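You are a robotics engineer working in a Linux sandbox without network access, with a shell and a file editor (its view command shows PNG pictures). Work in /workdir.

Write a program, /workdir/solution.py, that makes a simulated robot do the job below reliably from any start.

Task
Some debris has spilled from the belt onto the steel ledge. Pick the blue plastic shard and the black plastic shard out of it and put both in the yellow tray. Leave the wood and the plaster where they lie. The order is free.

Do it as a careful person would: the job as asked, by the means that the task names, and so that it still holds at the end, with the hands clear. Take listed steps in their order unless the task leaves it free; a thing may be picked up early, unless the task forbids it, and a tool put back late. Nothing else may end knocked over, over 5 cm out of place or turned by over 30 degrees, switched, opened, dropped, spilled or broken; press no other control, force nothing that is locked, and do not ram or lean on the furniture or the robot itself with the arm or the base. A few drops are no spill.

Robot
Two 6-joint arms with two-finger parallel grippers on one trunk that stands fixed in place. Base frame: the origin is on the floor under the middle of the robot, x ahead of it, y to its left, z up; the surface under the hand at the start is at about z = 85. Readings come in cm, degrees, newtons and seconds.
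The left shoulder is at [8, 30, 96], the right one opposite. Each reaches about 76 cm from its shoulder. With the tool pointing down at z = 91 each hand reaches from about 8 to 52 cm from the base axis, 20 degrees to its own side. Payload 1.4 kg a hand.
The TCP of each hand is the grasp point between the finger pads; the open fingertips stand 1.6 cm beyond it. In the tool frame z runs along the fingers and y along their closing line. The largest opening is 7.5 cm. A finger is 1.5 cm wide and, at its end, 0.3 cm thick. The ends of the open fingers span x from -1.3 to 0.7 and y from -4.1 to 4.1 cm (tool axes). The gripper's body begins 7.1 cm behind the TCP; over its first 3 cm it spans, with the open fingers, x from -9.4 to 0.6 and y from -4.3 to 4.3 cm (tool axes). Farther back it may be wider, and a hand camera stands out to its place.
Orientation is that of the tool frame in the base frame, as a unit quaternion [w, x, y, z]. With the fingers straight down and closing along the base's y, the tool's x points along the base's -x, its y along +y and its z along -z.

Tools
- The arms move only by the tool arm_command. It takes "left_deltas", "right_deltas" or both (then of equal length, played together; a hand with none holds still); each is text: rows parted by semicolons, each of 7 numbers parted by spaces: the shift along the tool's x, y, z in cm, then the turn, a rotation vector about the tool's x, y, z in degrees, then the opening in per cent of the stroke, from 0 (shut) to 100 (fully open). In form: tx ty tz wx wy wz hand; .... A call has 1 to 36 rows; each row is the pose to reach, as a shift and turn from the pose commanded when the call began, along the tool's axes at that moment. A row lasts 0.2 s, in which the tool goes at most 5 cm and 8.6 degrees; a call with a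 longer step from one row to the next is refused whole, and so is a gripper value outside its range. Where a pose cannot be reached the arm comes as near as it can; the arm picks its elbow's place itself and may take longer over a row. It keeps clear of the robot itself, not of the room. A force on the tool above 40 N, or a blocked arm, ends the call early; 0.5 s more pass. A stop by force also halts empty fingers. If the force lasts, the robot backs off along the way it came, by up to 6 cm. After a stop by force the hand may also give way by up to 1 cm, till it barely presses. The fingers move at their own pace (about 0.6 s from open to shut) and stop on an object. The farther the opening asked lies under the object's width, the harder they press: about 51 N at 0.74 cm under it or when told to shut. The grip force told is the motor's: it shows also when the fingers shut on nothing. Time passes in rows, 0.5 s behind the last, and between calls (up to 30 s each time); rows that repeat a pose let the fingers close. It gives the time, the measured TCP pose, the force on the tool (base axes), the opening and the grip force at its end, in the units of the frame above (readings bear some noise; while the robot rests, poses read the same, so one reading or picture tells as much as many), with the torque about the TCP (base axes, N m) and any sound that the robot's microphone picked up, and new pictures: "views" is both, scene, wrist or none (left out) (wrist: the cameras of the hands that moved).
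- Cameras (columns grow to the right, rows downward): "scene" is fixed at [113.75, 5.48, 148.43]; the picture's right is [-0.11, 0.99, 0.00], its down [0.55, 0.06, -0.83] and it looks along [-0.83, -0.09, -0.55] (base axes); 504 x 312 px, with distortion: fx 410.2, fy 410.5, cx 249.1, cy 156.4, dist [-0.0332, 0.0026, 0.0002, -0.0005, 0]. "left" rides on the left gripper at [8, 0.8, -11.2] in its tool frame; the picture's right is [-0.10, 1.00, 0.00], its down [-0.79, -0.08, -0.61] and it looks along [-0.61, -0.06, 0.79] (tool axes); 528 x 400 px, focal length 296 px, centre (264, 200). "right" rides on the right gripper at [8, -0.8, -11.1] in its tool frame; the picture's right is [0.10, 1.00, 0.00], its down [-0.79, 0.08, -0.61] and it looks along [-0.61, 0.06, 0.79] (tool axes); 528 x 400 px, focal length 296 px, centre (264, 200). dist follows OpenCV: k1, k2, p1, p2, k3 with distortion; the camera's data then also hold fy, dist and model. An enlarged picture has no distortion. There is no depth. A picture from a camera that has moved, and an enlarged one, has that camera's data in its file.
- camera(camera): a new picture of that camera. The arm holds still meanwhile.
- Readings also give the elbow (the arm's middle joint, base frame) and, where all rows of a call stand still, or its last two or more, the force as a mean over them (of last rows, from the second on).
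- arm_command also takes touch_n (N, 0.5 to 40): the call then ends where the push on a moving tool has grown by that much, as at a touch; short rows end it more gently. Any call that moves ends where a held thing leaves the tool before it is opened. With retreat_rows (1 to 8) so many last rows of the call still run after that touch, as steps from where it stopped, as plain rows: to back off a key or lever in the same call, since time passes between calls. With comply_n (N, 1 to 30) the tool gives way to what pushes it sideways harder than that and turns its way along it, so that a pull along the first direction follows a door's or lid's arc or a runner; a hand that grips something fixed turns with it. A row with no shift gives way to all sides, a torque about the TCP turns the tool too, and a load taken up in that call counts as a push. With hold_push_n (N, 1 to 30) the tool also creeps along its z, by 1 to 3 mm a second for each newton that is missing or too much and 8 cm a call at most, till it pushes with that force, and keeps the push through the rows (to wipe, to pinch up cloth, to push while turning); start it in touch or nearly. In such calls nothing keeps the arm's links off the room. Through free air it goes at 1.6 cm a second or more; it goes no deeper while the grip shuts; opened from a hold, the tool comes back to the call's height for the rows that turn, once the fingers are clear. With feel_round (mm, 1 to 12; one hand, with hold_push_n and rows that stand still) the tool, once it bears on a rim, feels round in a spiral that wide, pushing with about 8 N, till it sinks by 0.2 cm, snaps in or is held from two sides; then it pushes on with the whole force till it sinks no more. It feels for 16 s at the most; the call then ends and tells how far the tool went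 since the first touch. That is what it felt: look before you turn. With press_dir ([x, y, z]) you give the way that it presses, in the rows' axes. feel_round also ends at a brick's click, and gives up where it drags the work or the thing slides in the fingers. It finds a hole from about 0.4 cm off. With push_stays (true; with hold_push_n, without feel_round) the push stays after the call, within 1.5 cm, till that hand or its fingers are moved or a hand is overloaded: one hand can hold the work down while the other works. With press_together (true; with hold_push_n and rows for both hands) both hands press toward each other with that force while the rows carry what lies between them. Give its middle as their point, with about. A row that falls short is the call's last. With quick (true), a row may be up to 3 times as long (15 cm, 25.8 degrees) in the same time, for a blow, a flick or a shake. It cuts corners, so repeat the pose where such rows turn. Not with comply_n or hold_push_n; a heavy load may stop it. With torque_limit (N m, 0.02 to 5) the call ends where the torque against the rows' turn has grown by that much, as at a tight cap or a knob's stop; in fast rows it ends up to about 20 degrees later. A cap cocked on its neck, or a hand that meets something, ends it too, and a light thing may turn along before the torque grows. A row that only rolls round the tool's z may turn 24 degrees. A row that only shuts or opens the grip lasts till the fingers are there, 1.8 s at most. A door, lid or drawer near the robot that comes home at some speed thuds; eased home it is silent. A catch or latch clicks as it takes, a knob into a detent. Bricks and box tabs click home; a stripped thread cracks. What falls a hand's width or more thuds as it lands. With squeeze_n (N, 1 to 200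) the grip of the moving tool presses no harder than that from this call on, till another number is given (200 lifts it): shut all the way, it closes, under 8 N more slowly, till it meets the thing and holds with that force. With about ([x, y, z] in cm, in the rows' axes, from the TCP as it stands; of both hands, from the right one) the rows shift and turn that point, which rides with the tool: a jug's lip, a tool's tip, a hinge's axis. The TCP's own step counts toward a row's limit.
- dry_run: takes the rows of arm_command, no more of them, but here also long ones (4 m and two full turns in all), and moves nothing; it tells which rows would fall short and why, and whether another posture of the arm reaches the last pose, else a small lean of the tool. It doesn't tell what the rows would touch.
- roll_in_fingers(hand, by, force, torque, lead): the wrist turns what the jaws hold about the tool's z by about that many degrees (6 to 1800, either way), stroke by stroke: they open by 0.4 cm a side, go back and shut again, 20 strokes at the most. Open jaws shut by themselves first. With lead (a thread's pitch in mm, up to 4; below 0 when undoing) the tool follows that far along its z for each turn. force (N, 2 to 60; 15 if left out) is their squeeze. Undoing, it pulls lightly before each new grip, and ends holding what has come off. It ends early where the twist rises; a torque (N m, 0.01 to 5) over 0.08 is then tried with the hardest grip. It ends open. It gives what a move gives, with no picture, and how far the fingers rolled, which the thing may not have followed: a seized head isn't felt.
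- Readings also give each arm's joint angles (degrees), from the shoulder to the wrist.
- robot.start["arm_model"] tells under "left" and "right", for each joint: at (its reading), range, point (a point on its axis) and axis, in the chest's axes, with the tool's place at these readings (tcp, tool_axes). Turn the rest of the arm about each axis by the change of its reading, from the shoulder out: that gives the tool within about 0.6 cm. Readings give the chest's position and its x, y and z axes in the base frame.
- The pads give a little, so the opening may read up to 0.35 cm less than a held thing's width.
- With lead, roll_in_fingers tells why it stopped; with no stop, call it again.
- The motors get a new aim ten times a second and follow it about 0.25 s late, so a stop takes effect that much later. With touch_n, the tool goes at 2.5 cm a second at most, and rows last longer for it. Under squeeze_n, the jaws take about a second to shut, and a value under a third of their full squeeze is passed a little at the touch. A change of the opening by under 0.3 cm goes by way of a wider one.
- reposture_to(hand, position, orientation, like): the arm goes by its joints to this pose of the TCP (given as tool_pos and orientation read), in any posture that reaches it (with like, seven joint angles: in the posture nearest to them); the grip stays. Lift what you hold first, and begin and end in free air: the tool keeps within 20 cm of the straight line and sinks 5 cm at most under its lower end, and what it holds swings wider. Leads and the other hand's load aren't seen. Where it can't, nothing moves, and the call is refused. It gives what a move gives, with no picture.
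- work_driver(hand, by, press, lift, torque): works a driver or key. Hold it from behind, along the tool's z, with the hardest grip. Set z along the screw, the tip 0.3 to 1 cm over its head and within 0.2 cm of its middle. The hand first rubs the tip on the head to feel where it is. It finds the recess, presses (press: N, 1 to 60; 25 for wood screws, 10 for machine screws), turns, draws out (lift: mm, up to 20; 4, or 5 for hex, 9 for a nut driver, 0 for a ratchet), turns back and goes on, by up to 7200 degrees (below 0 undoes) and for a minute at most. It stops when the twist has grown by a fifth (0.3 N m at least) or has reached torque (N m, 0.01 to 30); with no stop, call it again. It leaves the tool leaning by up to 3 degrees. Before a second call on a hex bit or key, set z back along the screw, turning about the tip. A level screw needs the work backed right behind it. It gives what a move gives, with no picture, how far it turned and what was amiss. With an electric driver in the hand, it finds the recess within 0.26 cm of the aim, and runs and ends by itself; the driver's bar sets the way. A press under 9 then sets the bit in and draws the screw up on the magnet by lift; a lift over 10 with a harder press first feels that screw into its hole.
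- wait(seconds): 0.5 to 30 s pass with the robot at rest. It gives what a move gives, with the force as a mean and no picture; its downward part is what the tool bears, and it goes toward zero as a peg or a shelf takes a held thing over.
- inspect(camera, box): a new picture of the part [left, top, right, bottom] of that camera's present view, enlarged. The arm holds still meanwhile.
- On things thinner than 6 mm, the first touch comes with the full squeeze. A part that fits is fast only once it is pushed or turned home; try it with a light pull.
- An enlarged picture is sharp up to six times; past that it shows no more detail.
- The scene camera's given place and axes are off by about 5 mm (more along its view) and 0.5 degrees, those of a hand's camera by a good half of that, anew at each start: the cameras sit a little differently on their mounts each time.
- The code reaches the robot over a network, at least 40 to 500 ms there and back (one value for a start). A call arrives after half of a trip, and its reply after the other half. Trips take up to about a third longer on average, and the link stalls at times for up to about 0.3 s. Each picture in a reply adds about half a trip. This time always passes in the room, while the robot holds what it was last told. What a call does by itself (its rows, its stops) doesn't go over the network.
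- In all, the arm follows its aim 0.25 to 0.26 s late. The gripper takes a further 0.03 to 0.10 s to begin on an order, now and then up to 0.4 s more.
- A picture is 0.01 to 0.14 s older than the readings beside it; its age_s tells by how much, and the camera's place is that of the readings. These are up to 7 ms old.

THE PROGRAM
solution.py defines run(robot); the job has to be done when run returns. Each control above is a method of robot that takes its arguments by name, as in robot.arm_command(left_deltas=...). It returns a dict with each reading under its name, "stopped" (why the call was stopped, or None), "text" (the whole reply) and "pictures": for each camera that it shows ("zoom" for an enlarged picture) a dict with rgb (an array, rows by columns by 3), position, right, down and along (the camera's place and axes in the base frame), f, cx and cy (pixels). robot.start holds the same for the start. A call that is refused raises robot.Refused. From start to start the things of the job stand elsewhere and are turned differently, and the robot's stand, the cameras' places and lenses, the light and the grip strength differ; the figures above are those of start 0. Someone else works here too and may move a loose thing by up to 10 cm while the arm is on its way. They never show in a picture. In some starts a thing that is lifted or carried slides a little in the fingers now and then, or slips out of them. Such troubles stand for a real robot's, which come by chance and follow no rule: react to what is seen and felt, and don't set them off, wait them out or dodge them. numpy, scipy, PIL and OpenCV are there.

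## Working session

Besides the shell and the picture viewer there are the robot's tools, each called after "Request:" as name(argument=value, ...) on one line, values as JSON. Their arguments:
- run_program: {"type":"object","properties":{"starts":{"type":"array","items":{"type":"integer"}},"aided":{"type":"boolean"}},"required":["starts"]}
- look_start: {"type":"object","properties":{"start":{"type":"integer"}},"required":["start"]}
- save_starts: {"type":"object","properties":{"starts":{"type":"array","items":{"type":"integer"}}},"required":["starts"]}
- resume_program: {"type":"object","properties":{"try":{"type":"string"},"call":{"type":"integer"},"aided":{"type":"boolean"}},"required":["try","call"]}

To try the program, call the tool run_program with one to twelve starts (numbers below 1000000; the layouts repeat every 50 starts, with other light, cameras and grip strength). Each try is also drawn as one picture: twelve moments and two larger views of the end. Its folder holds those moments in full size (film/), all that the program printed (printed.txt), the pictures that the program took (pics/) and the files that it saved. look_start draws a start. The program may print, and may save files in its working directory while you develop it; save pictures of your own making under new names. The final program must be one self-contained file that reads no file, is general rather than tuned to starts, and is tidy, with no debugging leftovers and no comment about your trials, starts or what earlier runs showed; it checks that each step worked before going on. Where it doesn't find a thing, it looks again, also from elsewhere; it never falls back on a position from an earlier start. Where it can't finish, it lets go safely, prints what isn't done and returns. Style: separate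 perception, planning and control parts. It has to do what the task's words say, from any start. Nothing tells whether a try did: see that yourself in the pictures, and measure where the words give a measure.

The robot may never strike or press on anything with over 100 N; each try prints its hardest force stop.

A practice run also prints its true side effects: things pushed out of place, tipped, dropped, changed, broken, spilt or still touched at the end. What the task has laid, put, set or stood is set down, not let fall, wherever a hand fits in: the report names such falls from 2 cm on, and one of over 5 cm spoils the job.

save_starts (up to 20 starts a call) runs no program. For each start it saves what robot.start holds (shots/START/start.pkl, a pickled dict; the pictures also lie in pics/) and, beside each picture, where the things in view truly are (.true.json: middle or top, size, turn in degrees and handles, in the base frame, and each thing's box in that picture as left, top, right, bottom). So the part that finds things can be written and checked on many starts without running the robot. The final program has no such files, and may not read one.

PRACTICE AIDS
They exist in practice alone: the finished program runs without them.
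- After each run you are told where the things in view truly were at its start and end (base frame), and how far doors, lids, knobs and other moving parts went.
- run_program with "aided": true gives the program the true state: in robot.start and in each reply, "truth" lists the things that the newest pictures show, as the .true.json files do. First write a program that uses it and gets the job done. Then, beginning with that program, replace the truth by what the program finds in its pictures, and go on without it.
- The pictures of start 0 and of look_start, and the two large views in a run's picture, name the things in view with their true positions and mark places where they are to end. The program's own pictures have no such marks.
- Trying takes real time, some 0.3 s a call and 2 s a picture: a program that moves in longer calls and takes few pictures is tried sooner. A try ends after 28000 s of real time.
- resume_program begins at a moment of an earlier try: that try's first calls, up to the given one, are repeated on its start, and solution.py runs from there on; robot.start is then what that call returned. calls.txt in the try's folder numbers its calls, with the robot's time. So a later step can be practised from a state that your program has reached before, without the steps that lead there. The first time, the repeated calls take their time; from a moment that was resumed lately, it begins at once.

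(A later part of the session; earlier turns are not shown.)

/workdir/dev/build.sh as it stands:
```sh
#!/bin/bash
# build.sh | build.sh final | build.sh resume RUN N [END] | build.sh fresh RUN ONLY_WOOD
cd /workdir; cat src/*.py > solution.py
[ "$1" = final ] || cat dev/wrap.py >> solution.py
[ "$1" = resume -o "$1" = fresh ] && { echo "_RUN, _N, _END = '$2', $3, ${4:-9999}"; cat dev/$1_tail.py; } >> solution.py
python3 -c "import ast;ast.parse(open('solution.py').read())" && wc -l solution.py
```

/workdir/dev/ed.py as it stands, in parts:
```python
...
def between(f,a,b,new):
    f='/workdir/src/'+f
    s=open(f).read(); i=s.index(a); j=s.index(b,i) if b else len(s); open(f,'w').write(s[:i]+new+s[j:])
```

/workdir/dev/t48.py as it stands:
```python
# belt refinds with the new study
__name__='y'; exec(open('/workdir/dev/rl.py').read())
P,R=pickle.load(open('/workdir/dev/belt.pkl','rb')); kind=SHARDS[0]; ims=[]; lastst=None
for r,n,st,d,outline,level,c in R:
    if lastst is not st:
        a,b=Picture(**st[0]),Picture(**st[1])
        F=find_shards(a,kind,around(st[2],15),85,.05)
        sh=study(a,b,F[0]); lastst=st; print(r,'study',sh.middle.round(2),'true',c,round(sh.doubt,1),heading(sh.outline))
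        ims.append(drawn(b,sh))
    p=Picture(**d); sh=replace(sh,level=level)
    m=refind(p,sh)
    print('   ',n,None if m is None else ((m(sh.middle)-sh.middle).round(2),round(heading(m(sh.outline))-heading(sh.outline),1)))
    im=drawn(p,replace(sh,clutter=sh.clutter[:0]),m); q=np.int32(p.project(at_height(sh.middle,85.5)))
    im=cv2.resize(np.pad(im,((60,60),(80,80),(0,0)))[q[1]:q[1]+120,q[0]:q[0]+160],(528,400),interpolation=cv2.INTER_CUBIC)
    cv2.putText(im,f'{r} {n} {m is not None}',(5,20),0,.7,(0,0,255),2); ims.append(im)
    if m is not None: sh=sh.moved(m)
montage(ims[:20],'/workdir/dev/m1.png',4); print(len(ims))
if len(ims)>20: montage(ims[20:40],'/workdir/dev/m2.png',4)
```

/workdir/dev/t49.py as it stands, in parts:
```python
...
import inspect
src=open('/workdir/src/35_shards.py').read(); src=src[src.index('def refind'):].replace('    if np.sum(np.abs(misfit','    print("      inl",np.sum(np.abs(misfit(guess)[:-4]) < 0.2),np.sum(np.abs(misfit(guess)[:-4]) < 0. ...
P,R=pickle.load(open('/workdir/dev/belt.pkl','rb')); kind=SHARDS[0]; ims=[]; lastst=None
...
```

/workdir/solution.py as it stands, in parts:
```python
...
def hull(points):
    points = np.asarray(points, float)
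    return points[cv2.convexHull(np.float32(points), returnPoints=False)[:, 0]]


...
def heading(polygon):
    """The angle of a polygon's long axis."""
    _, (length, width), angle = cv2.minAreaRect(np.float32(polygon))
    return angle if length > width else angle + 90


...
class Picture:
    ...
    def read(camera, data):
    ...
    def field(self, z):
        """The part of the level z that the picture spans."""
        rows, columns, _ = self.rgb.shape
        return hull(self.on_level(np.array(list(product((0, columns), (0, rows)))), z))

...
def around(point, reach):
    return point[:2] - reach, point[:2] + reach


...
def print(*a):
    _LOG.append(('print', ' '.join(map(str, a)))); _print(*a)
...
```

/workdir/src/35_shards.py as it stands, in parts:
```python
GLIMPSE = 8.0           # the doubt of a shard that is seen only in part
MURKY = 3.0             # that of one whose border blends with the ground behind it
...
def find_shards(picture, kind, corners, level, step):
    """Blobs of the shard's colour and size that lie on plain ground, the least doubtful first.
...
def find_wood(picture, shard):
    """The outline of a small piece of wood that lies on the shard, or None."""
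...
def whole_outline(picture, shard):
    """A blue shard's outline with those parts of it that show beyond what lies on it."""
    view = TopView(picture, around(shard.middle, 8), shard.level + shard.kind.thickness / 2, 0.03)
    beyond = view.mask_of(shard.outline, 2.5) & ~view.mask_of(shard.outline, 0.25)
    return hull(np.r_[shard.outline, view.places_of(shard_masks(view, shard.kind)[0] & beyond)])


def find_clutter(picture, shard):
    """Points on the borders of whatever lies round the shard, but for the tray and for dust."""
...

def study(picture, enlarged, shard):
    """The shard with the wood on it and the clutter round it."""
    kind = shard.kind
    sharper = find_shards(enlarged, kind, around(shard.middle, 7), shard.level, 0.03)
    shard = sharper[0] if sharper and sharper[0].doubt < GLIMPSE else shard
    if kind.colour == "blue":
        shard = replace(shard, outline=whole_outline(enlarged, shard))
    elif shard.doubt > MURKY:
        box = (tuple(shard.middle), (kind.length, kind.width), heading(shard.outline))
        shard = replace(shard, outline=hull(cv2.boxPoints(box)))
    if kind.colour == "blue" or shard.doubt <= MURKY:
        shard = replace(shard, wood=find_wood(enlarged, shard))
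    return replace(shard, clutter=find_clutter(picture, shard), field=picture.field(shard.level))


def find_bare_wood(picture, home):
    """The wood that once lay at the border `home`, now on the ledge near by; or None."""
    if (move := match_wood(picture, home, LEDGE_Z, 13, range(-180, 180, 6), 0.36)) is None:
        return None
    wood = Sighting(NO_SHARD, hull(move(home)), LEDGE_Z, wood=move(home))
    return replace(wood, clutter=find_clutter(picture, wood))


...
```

```bash
cd /workdir; dev/build.sh final; python3 - <<'EOF'
import ast,re,collections
s=open('/workdir/solution.py').read(); t=ast.parse(s)
names=collections.Counter(re.findall(r'[A-Za-z_]\w*',s))
defs=set()
for n in ast.walk(t):
    if isinstance(n,(ast.FunctionDef,ast.ClassDef)): defs.add(n.name)
    if isinstance(n,ast.Name) and isinstance(n.ctx,ast.Store): defs.add(n.id)
    if isinstance(n,ast.Attribute) and isinstance(n.ctx,ast.Store): defs.add(n.attr)
    if isinstance(n,ast.alias): defs.add(n.asname or n.name)
    if isinstance(n,ast.arg): defs.add(n.arg)
print('unused:',[d for d in defs if names[d]<2])
print('longest functions:',sorted(((n.end_lineno-n.lineno+1,n.name) for n in ast.walk(t) if isinstance(n,ast.FunctionDef)),reverse=True)[:8])
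EOF
grep -n -i 'truth\|open(\|pickle\|debug\|todo\|trial\|start [0-9]\|earlier\|tried' solution.py; grep -c '' solution.py; grep -n 'print(' solution.py; grep -n '.\{101,\}' solution.py; sed -n '/def landing(self/,/def grasp/p;/def slides(self/,/def wood_shifts/p' solution.py
```

```text
1956 solution.py
unused: []
longest functions: [(35, 'refind'), (31, 'fit'), (31, 'find_shards'), (29, 'tray_place'), (25, 'wood_rest'), (24, 'route'), (24, 'advance'), (23, 'home_in')]
449:def in_the_open(border, seen):
511:    border = border[outermost & in_the_open(border, ~picture.hidden)]
737:                 and in_the_open(border, view.seen).mean() > 0.97)
1179:        self.shunned = shunned                  # tool axes that have just been tried in vain
1213:        """Cost of each pose for having much the same axes as one that was tried in vain."""
1956
693:def footprint(picture, silhouette, level, thickness):
734:        outline = footprint(picture, hull(blob), level, kind.thickness)
1707:            print(f"{subject}: {fault}")
1712:            print(f"the {kind.colour} shard lies in the tray" if kind in self.confirmed
1715:            print("not done: the wood that lay on a shard was not seen back at its place")
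1718:                print(f"not done: the {hand} hand is not clear of the work")
1798:                print(f"{hand} hand: {setback}")
1803:                print(f"{hand} hand: {setback}")
    def landing(self, shard, slides_made=0):
        """The next landing: a grasp of the shard or of the wood on it, or a slide that makes
        these easier. None if there is none. Each slide made counts against a further one."""
        ahead, toll = catches(shard), 2.5 + 0.4 * slides_made ** 2
        grasps = [self.grasp(shard, catch) for catch in ahead]
        costs = [HARD if grasp is None else grasp.cost for grasp in grasps]
        options = [] if grasps[0] is None else [replace(grasps[0], cost=sum(costs))]
        if max(costs) > toll + 4:
            options += self.slides(shard, ahead, toll)
        if not options:                         # the belt's edge and grain look like clutter
            beyond = shard.clutter[:, 0] > shard.outline[:, 0].min() - 1
            freed = replace(shard, clutter=shard.clutter[~beyond])
            options = self.slides(freed, ahead, toll) or self.nudges(shard) + self.draws(freed)
        return min(options, key=attrgetter("cost"), default=None)

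    def grasp(self, shard, catch):
    def slides(self, shard, ahead, toll):
        """Strokes that draw the shard toward where the catches ahead are easy."""
        if not (shifts := self.free_shifts(shard)):
            return []
        costs = np.array([self.shifted_costs(shard, catch, shifts) for catch in ahead])
        totals = costs.sum(axis=0) + toll + 0.5 * np.linalg.norm(shifts, axis=1)
        best = [k for k in np.argsort(totals) if costs[0, k] < HARD][:5]
        return [stroke for k in best for stroke in self.drags(shard, shifts[k], totals[k])]

    def draws(self, shard):
        """Strokes that just bring the shard nearer, where it may be easier to turn."""
        outward = self.outward(shard.middle)
        shift = min(self.free_shifts(shard), key=outward.dot, default=outward)
        return self.drags(shard, shift, 20) if shift @ outward < -2.5 else []

    def drags(self, shard, shift, cost):
        """Strokes along a shift with the fingertips pressed on the shard."""
        slide = slide_toward(shard, shift)
        return [replace(stroke, on_top=True)
                for stroke in self.strokes(shard, press_point(shard, slide), slide, cost)]

    def nudges(self, shard):
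        """Pushes at an end of the shard that turn it to lie more across the arm's reach.

        Upright fingers reach farthest when they close along the reach. None pushes it away.
        """
        length, outward, strokes = shard.kind.length, self.outward(shard.middle), []
        for yaw, side in product(heading(shard.outline) + np.array([0, 180]), (1, -1)):
            end = bite_at(shard.outline, yaw, length / 3)
            if end is None or abs(end.wedge) > 22:
                continue
            along, across = spin(yaw).T
            pivot, swing = shard.middle - 0.4 * length * along, spin(side * NUDGE)
            contact = end.point - side * across * end.width / 2
            push = swing @ (contact - pivot) + pivot - contact
            tip = contact - 1.5 * unit(push)
            turned = (shard.outline - pivot) @ swing.T + pivot
            needed = hull(np.r_[shard.outline, turned, circle(tip, 0.7)[:, :2]])
            if self.tray.outside(needed).min() > 0 and unit(push) @ outward < 0.7:
                clear = polygon_distance(needed, shard.clutter).min(initial=9)
                cost = 10 * abs(swing @ along @ outward) + 20 * shortfall(clear, 0.5)
                strokes += self.strokes(shard, at_height(tip, shard.level), push + unit(push), cost)
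        return strokes

    def strokes(self, shard, tip, slide, cost):
        """The easiest landing for a level stroke from the tip, in a list; or an empty list."""
        stances = list(product(range(-150, 151, 15), PITCHES))
        poses = [Pose.with_tip(tip, tool_axes(*stance)) for stance in stances]
        ends = [pose.shifted(at_height(slide, 0)) for pose in poses]
        strain = np.maximum(self.landing_costs(poses, NARROW, shard),
                            self.strain(ends, hand_points(NARROW)))
        farther = [pose.shifted(at_height(self.outward(tip), ABOVE)) for pose in poses]
        awkward = 0.5 * shortfall(self.chain.room(farther), 6)      # the aim may need correcting
        awkward += [0.01 * abs(yaw) + pitch_cost(pitch, 55) for yaw, pitch in stances]
        if np.isinf(strain[best := np.argmin(strain + awkward)]):
            return []
        return [Landing(poses[best], NARROW, 0.4, cost + 0.2 * strain[best], slide=slide)]

    def wood_shifts(self, shard, home):
```

```bash
cd /workdir; cat > /tmp/e6.py <<'EOF'
exec(open('/workdir/dev/ed.py').read())
between('35_shards.py','def study(','def find_bare_wood','''def study(picture, enlarged, shard):
    """The shard with the clutter round it; the thin blue one also with any wood on it."""
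    kind = shard.kind
    sharper = find_shards(enlarged, kind, around(shard.middle, 7), shard.level, 0.03)
    shard = sharper[0] if sharper and sharper[0].doubt < GLIMPSE else shard
    if kind.colour == "blue":
        shard = replace(shard, outline=whole_outline(enlarged, shard))
        shard = replace(shard, wood=find_wood(enlarged, shard))
    elif shard.doubt > MURKY:                   # its rough size is a better guide than its border
        box = (tuple(shard.middle), (kind.length, kind.width), heading(shard.outline))
        shard = replace(shard, outline=hull(cv2.boxPoints(box)))
    return replace(shard, clutter=find_clutter(picture, shard), field=picture.field(shard.level))


''')
EOF
python3 /tmp/e6.py; grep -n '.\{101,\}' src/*.py; python3 dev/t48.py | head -4; dev/build.sh final; cp solution.py dev/solution_v037.py; md5sum solution.py; tail -5 solution.py
```

```text
032_start35 study [ 65.51 -26.82] true [ 64.8 -26.9  85.4] 5.6 95.94672346115112
    21 None
032_start35 study [ 65.72 -26.85] true [ 64.8 -26.9  85.4] 5.5 92.93576192855835
    29 (array([-0.38,  0.27]), 0.8)
1955 solution.py
a9f29f4752263b16570aa8c77d749619  solution.py
        return self.planner(arm).tray_place(self.picked_at, arm.load, others)


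def run(robot):
    Job(robot).run()
```

Request:
run_program(starts=[40,41,42,43,44,45,46,47,48,49], aided=false)

```text
start 40: the program ran to its end; ended at 300 s after 109 calls; force stops 0; side effects: none; picture: runs/037_start40/film.png
truly, at the start (base frame, cm): plastic shard middle [43.2, 33.9, 85.1], turned -57.0 degrees; plastic tray middle [49.2, 8.0, 88.7], turned -73.0 degrees; plastic shard middle [55.9, -15.6, 85.4], turned -84.0 degrees; chipboard chip middle [45.0, -20.8, 85.4], turned -90.0 degrees; pine stick middle [44.0, 46.0, 85.4], turned -50.0 degrees; plywood chip middle [59.0, -23.9, 85.6], turned -90.0 degrees; pine splinter middle [44.0, 32.0, 85.5], turned -64.0 degrees; weathered splinter middle [77.0, -29.3, 86.5], turned -117.0 degrees; chipboard chip middle [74.8, -43.8, 86.8], turned -130.0 degrees; pine splinter middle [77.6, -40.5, 86.8], turned -103.0 degrees; chipboard piece middle [79.7, -28.3, 85.6], turned -66.0 degrees; pine splinter middle [80.8, -30.5, 86.5], turned -127.0 degrees; plaster lump middle [79.6, -19.9, 85.4], turned -155.0 degrees; weathered offcut middle [78.9, -11.8, 85.7], turned -136.0 degrees; weathered offcut middle [81.5, -39.5, 85.7], turned -154.0 degrees; pine block middle [81.7, -40.3, 88.6], turned -114.0 degrees
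truly, at the end (base frame, cm): plastic shard middle [44.7, 14.2, 85.5], turned 161.0 degrees; plastic tray middle [49.2, 8.1, 88.7], turned -73.0 degrees; plastic shard middle [45.9, -2.0, 85.8], turned 37.0 degrees; pine stick middle [44.0, 46.0, 85.4], turned -50.0 degrees; pine splinter middle [41.8, 30.3, 85.2], turned -69.0 degrees; chipboard chip middle [45.0, -20.8, 85.4], turned -90.0 degrees; plywood chip middle [59.0, -23.9, 85.6], turned -90.0 degrees
the black shard lies in the tray
the blue shard lies in the tray

start 41: the program ran to its end; ended at 377 s after 156 calls; force stops 0; side effects: none; picture: runs/037_start41/film.png
truly, at the start (base frame, cm): plastic shard middle [54.6, 33.6, 85.1], turned -115.0 degrees; plastic tray middle [48.6, 5.7, 88.7], turned 113.0 degrees; plastic shard middle [52.1, -32.6, 85.4], turned 161.0 degrees; chipboard chip middle [45.0, -25.8, 85.4], turned -90.0 degrees; pine stick middle [44.0, 41.0, 85.4], turned -50.0 degrees; plywood chip middle [59.0, -28.9, 85.6], turned -90.0 degrees; small plasterboard piece middle [59.0, 44.0, 85.4], turned -90.0 degrees; pine splinter middle [53.4, 31.9, 85.5], turned -122.0 degrees; weathered splinter middle [77.0, -34.3, 86.5], turned -117.0 degrees; chipboard chip middle [74.8, -48.8, 86.8], turned -130.0 degrees; chipboard piece middle [79.7, -33.3, 85.6], turned -66.0 degrees; weathered offcut middle [78.9, -16.8, 85.7], turned -136.0 degrees; pine splinter middle [80.8, -35.5, 86.5], turned -127.0 degrees; pine splinter middle [80.8, -20.2, 86.7], turned -158.0 degrees; weathered offcut middle [81.5, -44.5, 85.7], turned -154.0 degrees; pine block middle [81.7, -45.3, 88.6], turned -114.0 degrees
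truly, at the end (base frame, cm): plastic shard middle [45.1, 10.2, 85.5], turned 159.0 degrees; plastic tray middle [48.6, 5.6, 88.7], turned 113.0 degrees; plastic shard middle [46.6, -4.6, 85.8], turned -144.0 degrees; pine stick middle [44.0, 41.0, 85.4], turned -50.0 degrees; chipboard chip middle [45.0, -25.8, 85.4], turned -90.0 degrees; pine splinter middle [56.4, 33.0, 85.2], turned -124.0 degrees; small plasterboard piece middle [59.0, 44.0, 85.4], turned -90.0 degrees; plywood chip middle [59.0, -28.9, 85.6], turned -90.0 degrees
the black shard lies in the tray
the blue shard lies in the tray

start 42: the program ran to its end; ended at 432 s after 188 calls; force stops 0; side effects: none; picture: runs/037_start42/film.png
truly, at the start (base frame, cm): plastic shard middle [56.6, 34.2, 85.1], turned -175.0 degrees; plastic tray middle [52.0, 10.0, 88.7], turned -90.0 degrees; plastic shard middle [56.8, -10.0, 85.4], turned 170.0 degrees; chipboard chip middle [45.0, -20.8, 85.4], turned -90.0 degrees; plywood chip middle [59.0, -23.9, 85.6], turned -90.0 degrees; pine stick middle [44.0, 46.0, 85.4], turned -50.0 degrees; pine splinter middle [54.5, 34.4, 85.5], turned 178.0 degrees; small plasterboard piece middle [59.0, 49.0, 85.4], turned -90.0 degrees; weathered offcut middle [78.9, -11.8, 85.7], turned -136.0 degrees
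truly, at the end (base frame, cm): plastic shard middle [50.4, 16.2, 85.5], turned 165.0 degrees; plastic tray middle [52.0, 9.8, 88.7], turned -90.0 degrees; plastic shard middle [45.6, 1.1, 85.8], turned -168.0 degrees; pine stick middle [44.0, 46.0, 85.4], turned -50.0 degrees; pine splinter middle [54.6, 34.5, 85.2], turned 176.0 degrees; chipboard chip middle [45.0, -20.8, 85.4], turned -90.0 degrees; small plasterboard piece middle [59.0, 49.0, 85.4], turned -90.0 degrees; plywood chip middle [59.0, -23.9, 85.6], turned -90.0 degrees
the black shard lies in the tray
the blue shard lies in the tray

start 43: the program ran to its end; ended at 419 s after 177 calls; force stops 0; side effects: none; picture: runs/037_start43/film.png
truly, at the start (base frame, cm): plastic shard middle [62.0, 31.6, 85.1], turned 150.0 degrees; plastic tray middle [48.5, -3.2, 88.7], turned -176.0 degrees; plastic shard middle [52.9, -24.8, 85.4], turned -167.0 degrees; chipboard chip middle [45.0, -25.8, 85.4], turned -90.0 degrees; pine stick middle [44.0, 41.0, 85.4], turned -50.0 degrees; plywood chip middle [59.0, -28.9, 85.6], turned -90.0 degrees; pine splinter middle [60.4, 33.0, 85.5], turned 143.0 degrees; small plasterboard piece middle [59.0, 44.0, 85.4], turned -90.0 degrees; pine splinter middle [75.7, 27.8, 85.3], turned -48.0 degrees; pine splinter middle [76.2, 33.8, 85.2], turned -66.0 degrees; weathered splinter middle [77.0, -34.3, 86.5], turned -117.0 degrees; pine splinter middle [75.8, 20.0, 85.3], turned -34.0 degrees; chipboard chip middle [74.8, -48.8, 86.8], turned -130.0 degrees; chipboard piece middle [79.7, -33.3, 85.6], turned -66.0 degrees; pine splinter middle [74.9, 50.7, 85.2], turned -90.0 degrees; weathered offcut middle [78.9, -16.8, 85.7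], turned -136.0 degrees
truly, at the end (base frame, cm): plastic shard middle [44.2, 1.1, 85.5], turned 178.0 degrees; plastic tray middle [48.4, -3.1, 88.7], turned -176.0 degrees; plastic shard middle [42.7, -5.6, 85.8], turned -143.0 degrees; chipboard chip middle [45.0, -25.8, 85.4], turned -90.0 degrees; small plasterboard piece middle [59.0, 44.0, 85.4], turned -90.0 degrees; plywood chip middle [59.0, -28.9, 85.6], turned -90.0 degrees; pine splinter middle [60.6, 31.9, 85.2], turned 143.0 degrees
the black shard lies in the tray
the blue shard lies in the tray

start 44: the program ran to its end; ended at 358 s after 157 calls; force stops 0; side effects: none; picture: runs/037_start44/film.png
truly, at the start (base frame, cm): plastic shard middle [60.9, 25.0, 85.1], turned -156.0 degrees; plastic tray middle [50.5, -1.4, 88.7], turned -93.0 degrees; plastic shard middle [59.8, -23.3, 85.4], turned -151.0 degrees; chipboard chip middle [45.0, -30.8, 85.4], turned -90.0 degrees; pine stick middle [44.0, 36.0, 85.4], turned -50.0 degrees; plywood chip middle [59.0, -33.9, 85.6], turned -90.0 degrees; pine splinter middle [58.9, 24.5, 85.5], turned -163.0 degrees; small plasterboard piece middle [59.0, 39.0, 85.4], turned -90.0 degrees; pine splinter middle [75.7, 22.8, 85.3], turned -48.0 degrees; weathered splinter middle [77.0, -39.3, 86.5], turned -117.0 degrees; pine splinter middle [74.9, 45.7, 85.2], turned -90.0 degrees; pine splinter middle [75.8, 15.0, 85.3], turned -34.0 degrees; weathered offcut middle [78.9, -21.8, 85.7], turned -136.0 degrees
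truly, at the end (base frame, cm): plastic shard middle [48.4, 1.7, 85.5], turned 121.0 degrees; plastic tray middle [50.5, -1.2, 88.7], turned -93.0 degrees; plastic shard middle [54.1, -7.7, 85.8], turned -152.0 degrees; pine stick middle [44.0, 36.0, 85.4], turned -50.0 degrees; chipboard chip middle [45.0, -30.8, 85.4], turned -90.0 degrees; plywood chip middle [59.0, -33.9, 85.6], turned -90.0 degrees; small plasterboard piece middle [59.0, 39.0, 85.4], turned -90.0 degrees; pine splinter middle [60.9, 24.9, 85.2], turned -167.0 degrees
the black shard lies in the tray
the blue shard lies in the tray

start 45: the program ran to its end; ended at 276 s after 108 calls; force stops 0; side effects: none; picture: runs/037_start45/film.png
truly, at the start (base frame, cm): plastic shard middle [43.9, 25.8, 85.1], turned -169.0 degrees; plastic tray middle [46.6, -1.1, 88.7], turned -100.0 degrees; plastic shard middle [51.3, -27.7, 85.4], turned -62.0 degrees; pine splinter middle [41.8, 25.7, 85.5], turned -176.0 degrees; chipboard chip middle [45.0, -30.8, 85.4], turned -90.0 degrees; pine stick middle [44.0, 36.0, 85.4], turned -50.0 degrees; plywood chip middle [59.0, -33.9, 85.6], turned -90.0 degrees; small plasterboard piece middle [59.0, 39.0, 85.4], turned -90.0 degrees; pine splinter middle [75.7, 22.8, 85.3], turned -48.0 degrees; pine splinter middle [74.9, 45.7, 85.2], turned -90.0 degrees; pine splinter middle [75.8, 15.0, 85.3], turned -34.0 degrees; weathered offcut middle [78.9, -21.8, 85.7], turned -136.0 degrees; plaster lump middle [79.6, -29.9, 85.4], turned -155.0 degrees; plaster lump middle [79.1, -21.0, 86.9], turned -62.0 degrees; pine splinter middle [80.4, 33.0, 85.2], turned -38.0 degrees; pine splinter middle [80.8, -25.2, 86.7], turned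 -158.0 degrees
truly, at the end (base frame, cm): plastic shard middle [42.9, 4.0, 85.5], turned 150.0 degrees; plastic tray middle [46.6, -1.2, 88.7], turned -100.0 degrees; plastic shard middle [43.2, -7.7, 85.8], turned 5.0 degrees; pine stick middle [44.0, 36.0, 85.4], turned -50.0 degrees; pine splinter middle [40.1, 27.6, 85.2], turned -178.0 degrees; chipboard chip middle [45.0, -30.8, 85.4], turned -90.0 degrees; small plasterboard piece middle [59.0, 39.0, 85.4], turned -90.0 degrees; plywood chip middle [59.0, -33.9, 85.6], turned -90.0 degrees; emergency stop middle [45.0, 76.5, 94.1], slid to 0.0 (shut 0.0, open 0.8)
truly, parts that move: emergency stop slides from 0 (shut) to 8 (open) mm: 0 at the start, 0 to 0 on the way, 0 at the end
the black shard lies in the tray
the blue shard lies in the tray

start 46: the program ran to its end; ended at 307 s after 124 calls; force stops 0; side effects: none; picture: runs/037_start46/film.png
truly, at the start (base frame, cm): plastic shard middle [52.1, 35.3, 85.1], turned 86.0 degrees; plastic tray middle [52.9, 14.6, 88.7], turned -8.0 degrees; plastic shard middle [45.4, -15.6, 85.4], turned -130.0 degrees; chipboard chip middle [45.0, -25.8, 85.4], turned -90.0 degrees; plywood chip middle [59.0, -28.9, 85.6], turned -90.0 degrees; pine stick middle [44.0, 41.0, 85.4], turned -50.0 degrees; pine splinter middle [52.7, 37.3, 85.5], turned 78.0 degrees; small plasterboard piece middle [59.0, 44.0, 85.4], turned -90.0 degrees; weathered splinter middle [77.0, -34.3, 86.5], turned -117.0 degrees; chipboard chip middle [74.8, -48.8, 86.8], turned -130.0 degrees; chipboard piece middle [79.7, -33.3, 85.6], turned -66.0 degrees; weathered offcut middle [78.9, -16.8, 85.7], turned -136.0 degrees; pine splinter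 middle [80.8, -35.5, 86.5], turned -127.0 degrees; plaster lump middle [79.1, -16.0, 86.9], turned -62.0 degrees; weathered splinter middle [75.7, -52.1, 89.2], turned -127.0 degrees; pine splinter middle [80.8, -20.2, 86.7], turned -158.0 degrees
truly, at the end (base frame, cm): plastic shard middle [45.0, 19.8, 85.5], turned -7.0 degrees; plastic tray middle [52.9, 14.6, 88.7], turned -8.0 degrees; plastic shard middle [43.5, 11.1, 85.8], turned -96.0 degrees; pine stick middle [44.0, 41.0, 85.4], turned -50.0 degrees; chipboard chip middle [45.0, -25.8, 85.4], turned -90.0 degrees; pine splinter middle [53.8, 37.4, 85.2], turned 74.0 degrees; small plasterboard piece middle [59.0, 44.0, 85.4], turned -90.0 degrees; plywood chip middle [59.0, -28.9, 85.6], turned -90.0 degrees
the black shard lies in the tray
the blue shard lies in the tray

start 47: the program ran to its end; ended at 303 s after 118 calls; force stops 0; side effects: none; picture: runs/037_start47/film.png
truly, at the start (base frame, cm): plastic shard middle [53.1, 30.2, 85.1], turned -179.0 degrees; plastic tray middle [40.9, 8.6, 88.7], turned -94.0 degrees; plastic shard middle [53.0, -15.2, 85.4], turned 32.0 degrees; chipboard chip middle [40.0, -25.8, 85.4], turned -90.0 degrees; plywood chip middle [54.0, -28.9, 85.6], turned -90.0 degrees; pine stick middle [39.0, 41.0, 85.4], turned -50.0 degrees; small plasterboard piece middle [54.0, 44.0, 85.4], turned -90.0 degrees; weathered splinter middle [72.0, -34.3, 86.5], turned -117.0 degrees; pine splinter middle [51.1, 30.5, 85.5], turned 174.0 degrees; plaster lump middle [74.6, -24.9, 85.4], turned -155.0 degrees; chipboard chip middle [69.8, -48.8, 86.8], turned -130.0 degrees; chipboard piece middle [74.7, -33.3, 85.6], turned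 -66.0 degrees; weathered offcut middle [73.9, -16.8, 85.7], turned -136.0 degrees; pine splinter middle [72.6, -45.5, 86.8], turned -103.0 degrees; pine splinter middle [75.8, -35.5, 86.5], turned -127.0 degrees; plaster lump middle [74.1, -16.0, 86.9], turned -62.0 degrees
truly, at the end (base frame, cm): plastic shard middle [38.8, 15.7, 85.5], turned 158.0 degrees; plastic tray middle [40.9, 8.6, 88.7], turned -94.0 degrees; plastic shard middle [40.8, 6.2, 85.8], turned 50.0 degrees; pine stick middle [39.0, 41.0, 85.4], turned -50.0 degrees; chipboard chip middle [40.0, -25.8, 85.4], turned -90.0 degrees; pine splinter middle [48.3, 29.3, 85.2], turned 169.0 degrees; small plasterboard piece middle [54.0, 44.0, 85.4], turned -90.0 degrees; plywood chip middle [54.0, -28.9, 85.6], turned -90.0 degrees; chipboard chip middle [69.8, -48.8, 86.8], turned -130.0 degrees; pine splinter middle [69.9, 50.7, 85.2], turned -90.0 degrees; weathered splinter middle [70.7, -52.1, 89.2], turned -127.0 degrees; pine splinter middle [72.6, -45.5, 86.8], turned -103.0 degrees; pine splinter middle [70.7, 27.8, 85.3], turned -48.0 degrees; weathered splinter middle [72.0, -34.3, 86.5], turned -117.0 degrees
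truly, parts that move: emergency stop slides from 0 (shut) to 8 (open) mm: 0 at the start, 0 to 0 on the way, 0 at the end
the black shard lies in the tray
the blue shard lies in the tray

start 48: the program ran to its end; ended at 376 s after 167 calls; force stops 0; side effects: none; picture: runs/037_start48/film.png
truly, at the start (base frame, cm): plastic shard middle [60.1, 28.8, 85.1], turned -137.0 degrees; plastic tray middle [51.2, 4.0, 88.7], turned -102.0 degrees; plastic shard middle [47.3, -18.8, 85.4], turned -5.0 degrees; chipboard chip middle [45.0, -25.8, 85.4], turned -90.0 degrees; pine stick middle [44.0, 41.0, 85.4], turned -50.0 degrees; pine splinter middle [58.4, 27.7, 85.5], turned -144.0 degrees; plywood chip middle [59.0, -28.9, 85.6], turned -90.0 degrees; small plasterboard piece middle [59.0, 44.0, 85.4], turned -90.0 degrees; weathered offcut middle [78.9, -16.8, 85.7], turned -136.0 degrees; weathered offcut middle [81.5, -44.5, 85.7], turned -154.0 degrees
truly, at the end (base frame, cm): plastic shard middle [49.7, 11.5, 85.5], turned 164.0 degrees; plastic tray middle [51.1, 4.1, 88.7], turned -103.0 degrees; plastic shard middle [44.7, -5.2, 85.8], turned 65.0 degrees; pine stick middle [44.0, 41.0, 85.4], turned -50.0 degrees; chipboard chip middle [45.0, -25.8, 85.4], turned -90.0 degrees; small plasterboard piece middle [59.0, 44.0, 85.4], turned -90.0 degrees; pine splinter middle [56.9, 27.2, 85.2], turned -148.0 degrees; plywood chip middle [59.0, -28.9, 85.6], turned -90.0 degrees
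the black shard lies in the tray
the blue shard lies in the tray

start 49: the program ran to its end; ended at 461 s after 177 calls; force stops 0; side effects: none; picture: runs/037_start49/film.png
truly, at the start (base frame, cm): plastic shard middle [62.7, 27.3, 85.1], turned 129.0 degrees; plastic tray middle [48.8, -0.8, 88.7], turned 71.0 degrees; plastic shard middle [60.3, -23.9, 85.4], turned 80.0 degrees; chipboard chip middle [45.0, -30.8, 85.4], turned -90.0 degrees; pine stick middle [44.0, 36.0, 85.4], turned -50.0 degrees; plywood chip middle [59.0, -33.9, 85.6], turned -90.0 degrees; small plasterboard piece middle [59.0, 39.0, 85.4], turned -90.0 degrees; pine splinter middle [76.2, 28.8, 85.2], turned -66.0 degrees; pine splinter middle [75.7, 22.8, 85.3], turned -48.0 degrees; pine splinter middle [74.9, 45.7, 85.2], turned -90.0 degrees; pine splinter middle [75.8, 15.0, 85.3], turned -34.0 degrees; weathered offcut middle [78.9, -21.8, 85.7], turned -136.0 degrees; pine splinter middle [80.4, 33.0, 85.2], turned -38.0 degrees; chipboard chip middle [74.8, -53.8, 86.8], turned -130.0 degrees; pine splinter middle [81.1, 42.7, 85.3], turned -95.0 degrees; plaster lump middle [80.1, -15.0, 86.9], turned -149.0 degrees
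truly, at the end (base frame, cm): plastic shard middle [46.5, 4.8, 85.5], turned 154.0 degrees; plastic tray middle [48.8, -0.8, 88.7], turned 71.0 degrees; plastic shard middle [48.3, -9.7, 85.8], turned -61.0 degrees; pine stick middle [44.0, 36.0, 85.4], turned -50.0 degrees; chipboard chip middle [45.0, -30.8, 85.4], turned -90.0 degrees; small plasterboard piece middle [59.0, 39.0, 85.4], turned -90.0 degrees; plywood chip middle [59.0, -33.9, 85.6], turned -90.0 degrees; pine splinter middle [62.1, 29.5, 85.2], turned 122.0 degrees; emergency stop middle [45.0, 76.5, 94.1], slid to 0.0 (shut 0.0, open 0.8)
truly, parts that move: emergency stop slides from 0 (shut) to 8 (open) mm: 0 at the start, 0 to 0 on the way, 0 at the end
the black shard lies in the tray
the blue shard lies in the tray
```

```bash
cd /workdir; python3 - <<'EOF'
import numpy as np
# start: blue end, black end, tray start, tray end (x,y,yaw), blue start (x,y,yaw), splinter start or None, splinter end
D={40:((44.7,14.2),(45.9,-2.0),(49.2,8.0,-73),(49.2,8.1,-73),(43.2,33.9,-57),(44.0,32.0,-64),(41.8,30.3,-69)),
41:((45.1,10.2),(46.6,-4.6),(48.6,5.7,113),(48.6,5.6,113),(54.6,33.6,-115),(53.4,31.9,-122),(56.4,33.0,-124)),
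42:((50.4,16.2),(45.6,1.1),(52,10,-90),(52,9.8,-90),(56.6,34.2,-175),(54.5,34.4,178),(54.6,34.5,176)),
43:((44.2,1.1),(42.7,-5.6),(48.5,-3.2,-176),(48.4,-3.1,-176),(62,31.6,150),(60.4,33,143),(60.6,31.9,143)),
44:((48.4,1.7),(54.1,-7.7),(50.5,-1.4,-93),(50.5,-1.2,-93),(60.9,25,-156),(58.9,24.5,-163),(60.9,24.9,-167)),
45:((42.9,4),(43.2,-7.7),(46.6,-1.1,-100),(46.6,-1.2,-100),(43.9,25.8,-169),(41.8,25.7,-176),(40.1,27.6,-178)),
46:((45,19.8),(43.5,11.1),(52.9,14.6,-8),(52.9,14.6,-8),(52.1,35.3,86),(52.7,37.3,78),(53.8,37.4,74)),
47:((38.8,15.7),(40.8,6.2),(40.9,8.6,-94),(40.9,8.6,-94),(53.1,30.2,-179),(51.1,30.5,174),(48.3,29.3,169)),
48:((49.7,11.5),(44.7,-5.2),(51.2,4,-102),(51.1,4.1,-103),(60.1,28.8,-137),(58.4,27.7,-144),(56.9,27.2,-148)),
49:((46.5,4.8),(48.3,-9.7),(48.8,-.8,71),(48.8,-.8,71),(62.7,27.3,129),None,(62.1,29.5,122))}
R=lambda a:np.array([[np.cos(np.radians(a)),-np.sin(np.radians(a))],[np.sin(np.radians(a)),np.cos(np.radians(a))]])
off=np.mean([(np.subtract(d[5][:2],d[4][:2]))@R(d[4][2]) for d in D.values() if d[5]],axis=0)
for s,(b,k,t0,t,b0,w0,w1) in D.items():
    inside=lambda p:(np.array([16.0,11.45])-np.abs(np.subtract(p,t[:2])@R(t[2]))).min()
    note=''
    if w0 is None: w0=(*(np.array(b0[:2])+R(b0[2])@off),b0[2]-7); note='(its start inferred from the blue shard)'
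    print(s,f'from wall: blue {inside(b):.1f} black {inside(k):.1f} | tray moved {np.hypot(*np.subtract(t[:2],t0[:2])):.1f} | splinter {np.hypot(*np.subtract(w1[:2],w0[:2])):.1f} cm {abs((w1[2]-w0[2]+180)%360-180):.0f} deg',note)
EOF
cat runs/037_*/printed.txt | sort | uniq -c; md5sum solution.py runs/037_start49/solution.py
```

```text
40 from wall: blue 8.9 black 5.3 | tray moved 0.1 | splinter 2.8 cm 5 deg 
41 from wall: blue 10.0 black 5.6 | tray moved 0.1 | splinter 3.2 cm 2 deg 
42 from wall: blue 9.6 black 5.0 | tray moved 0.2 | splinter 0.1 cm 2 deg 
43 from wall: blue 7.0 black 9.4 | tray moved 0.1 | splinter 1.1 cm 0 deg 
44 from wall: blue 9.2 black 7.5 | tray moved 0.2 | splinter 2.0 cm 4 deg 
45 from wall: blue 6.9 black 9.0 | tray moved 0.1 | splinter 2.5 cm 2 deg 
46 from wall: blue 7.4 black 6.7 | tray moved 0.0 | splinter 1.1 cm 4 deg 
47 from wall: blue 8.9 black 11.4 | tray moved 0.0 | splinter 3.0 cm 5 deg 
48 from wall: blue 8.4 black 5.5 | tray moved 0.1 | splinter 1.6 cm 4 deg 
49 from wall: blue 7.5 black 7.4 | tray moved 0.0 | splinter 0.5 cm 0 deg (its start inferred from the blue shard)
     10 the black shard lies in the tray
     10 the blue shard lies in the tray
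a9f29f4752263b16570aa8c77d749619  solution.py
a9f29f4752263b16570aa8c77d749619  runs/037_start49/solution.py
```

View /workdir/runs/037_start49/film.png

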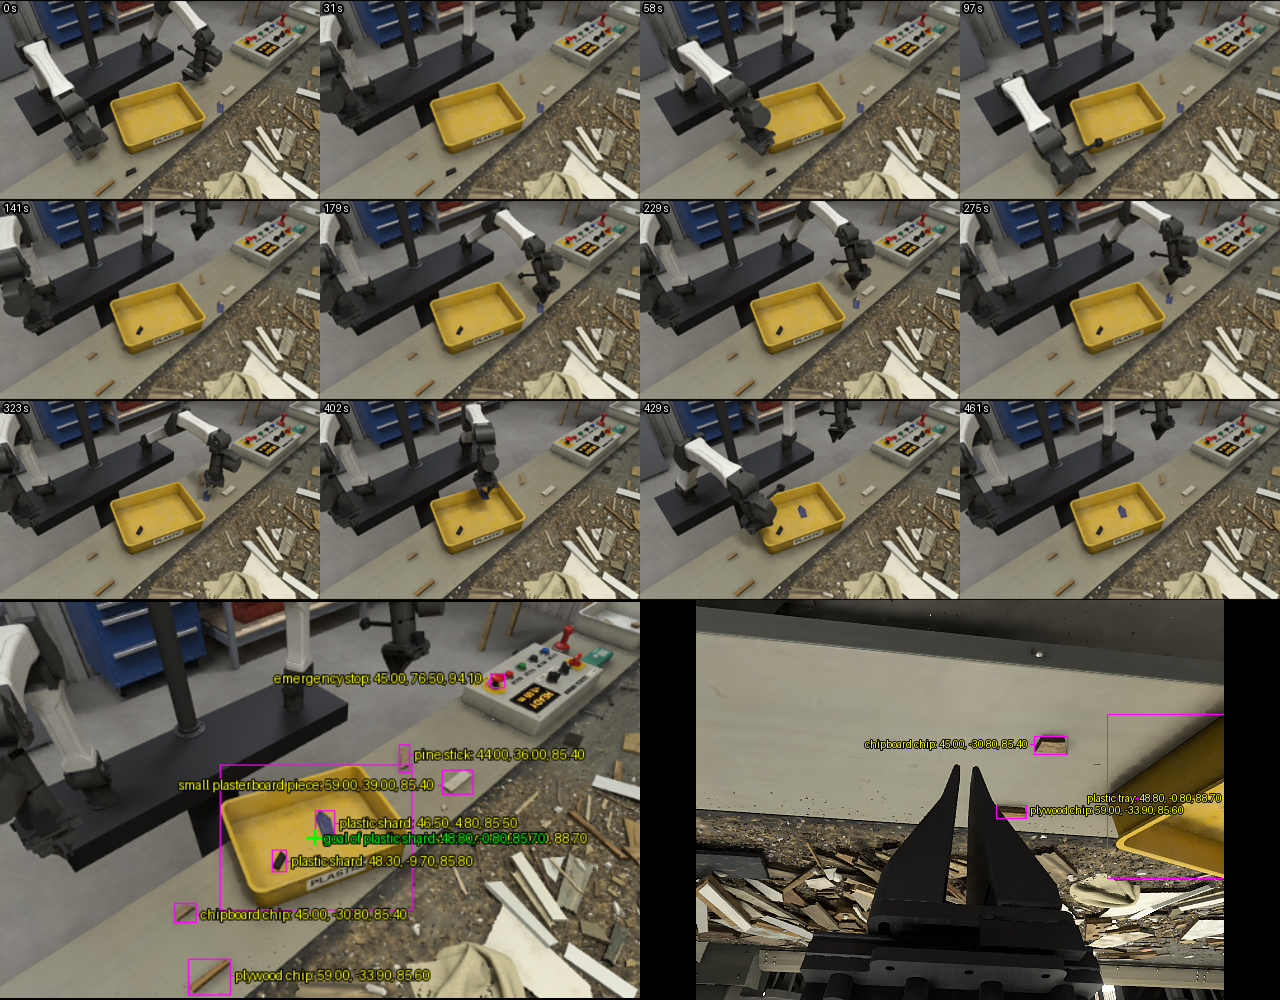

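View /workdir/runs/037_start42/film.png

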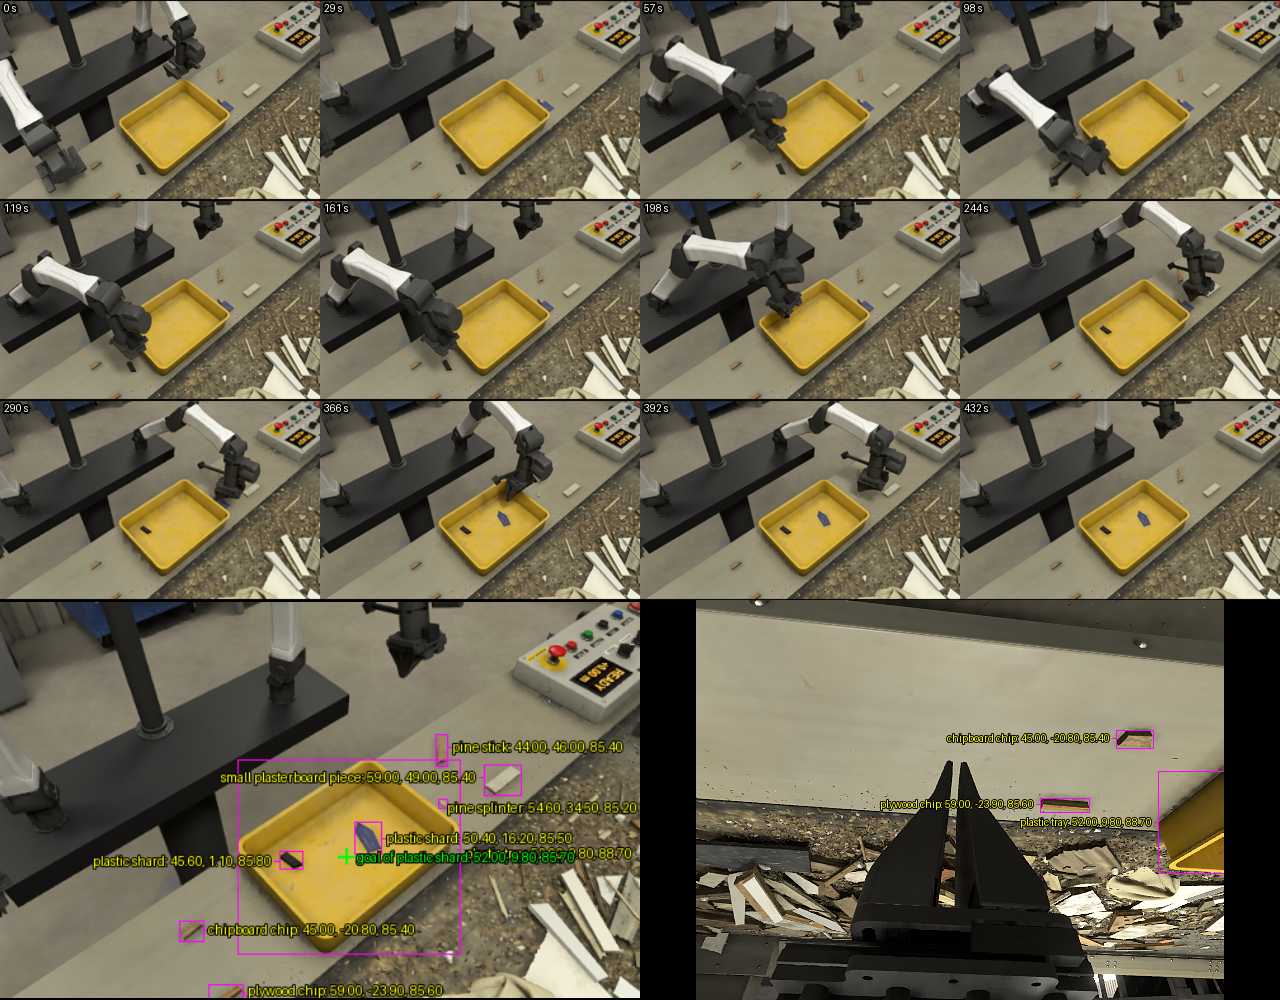

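```bash
cd /workdir && md5sum solution.py runs/037_*/solution.py dev/solution_v037.py && python3 -c "import ast;ast.parse(open('solution.py').read());print('parses')" && wc -l solution.py
```

```text
a9f29f4752263b16570aa8c77d749619  solution.py
a9f29f4752263b16570aa8c77d749619  runs/037_start40/solution.py
a9f29f4752263b16570aa8c77d749619  runs/037_start41/solution.py
a9f29f4752263b16570aa8c77d749619  runs/037_start42/solution.py
a9f29f4752263b16570aa8c77d749619  runs/037_start43/solution.py
a9f29f4752263b16570aa8c77d749619  runs/037_start44/solution.py
a9f29f4752263b16570aa8c77d749619  runs/037_start45/solution.py
a9f29f4752263b16570aa8c77d749619  runs/037_start46/solution.py
a9f29f4752263b16570aa8c77d749619  runs/037_start47/solution.py
a9f29f4752263b16570aa8c77d749619  runs/037_start48/solution.py
a9f29f4752263b16570aa8c77d749619  runs/037_start49/solution.py
a9f29f4752263b16570aa8c77d749619  dev/solution_v037.py
parses
1955 solution.py
```

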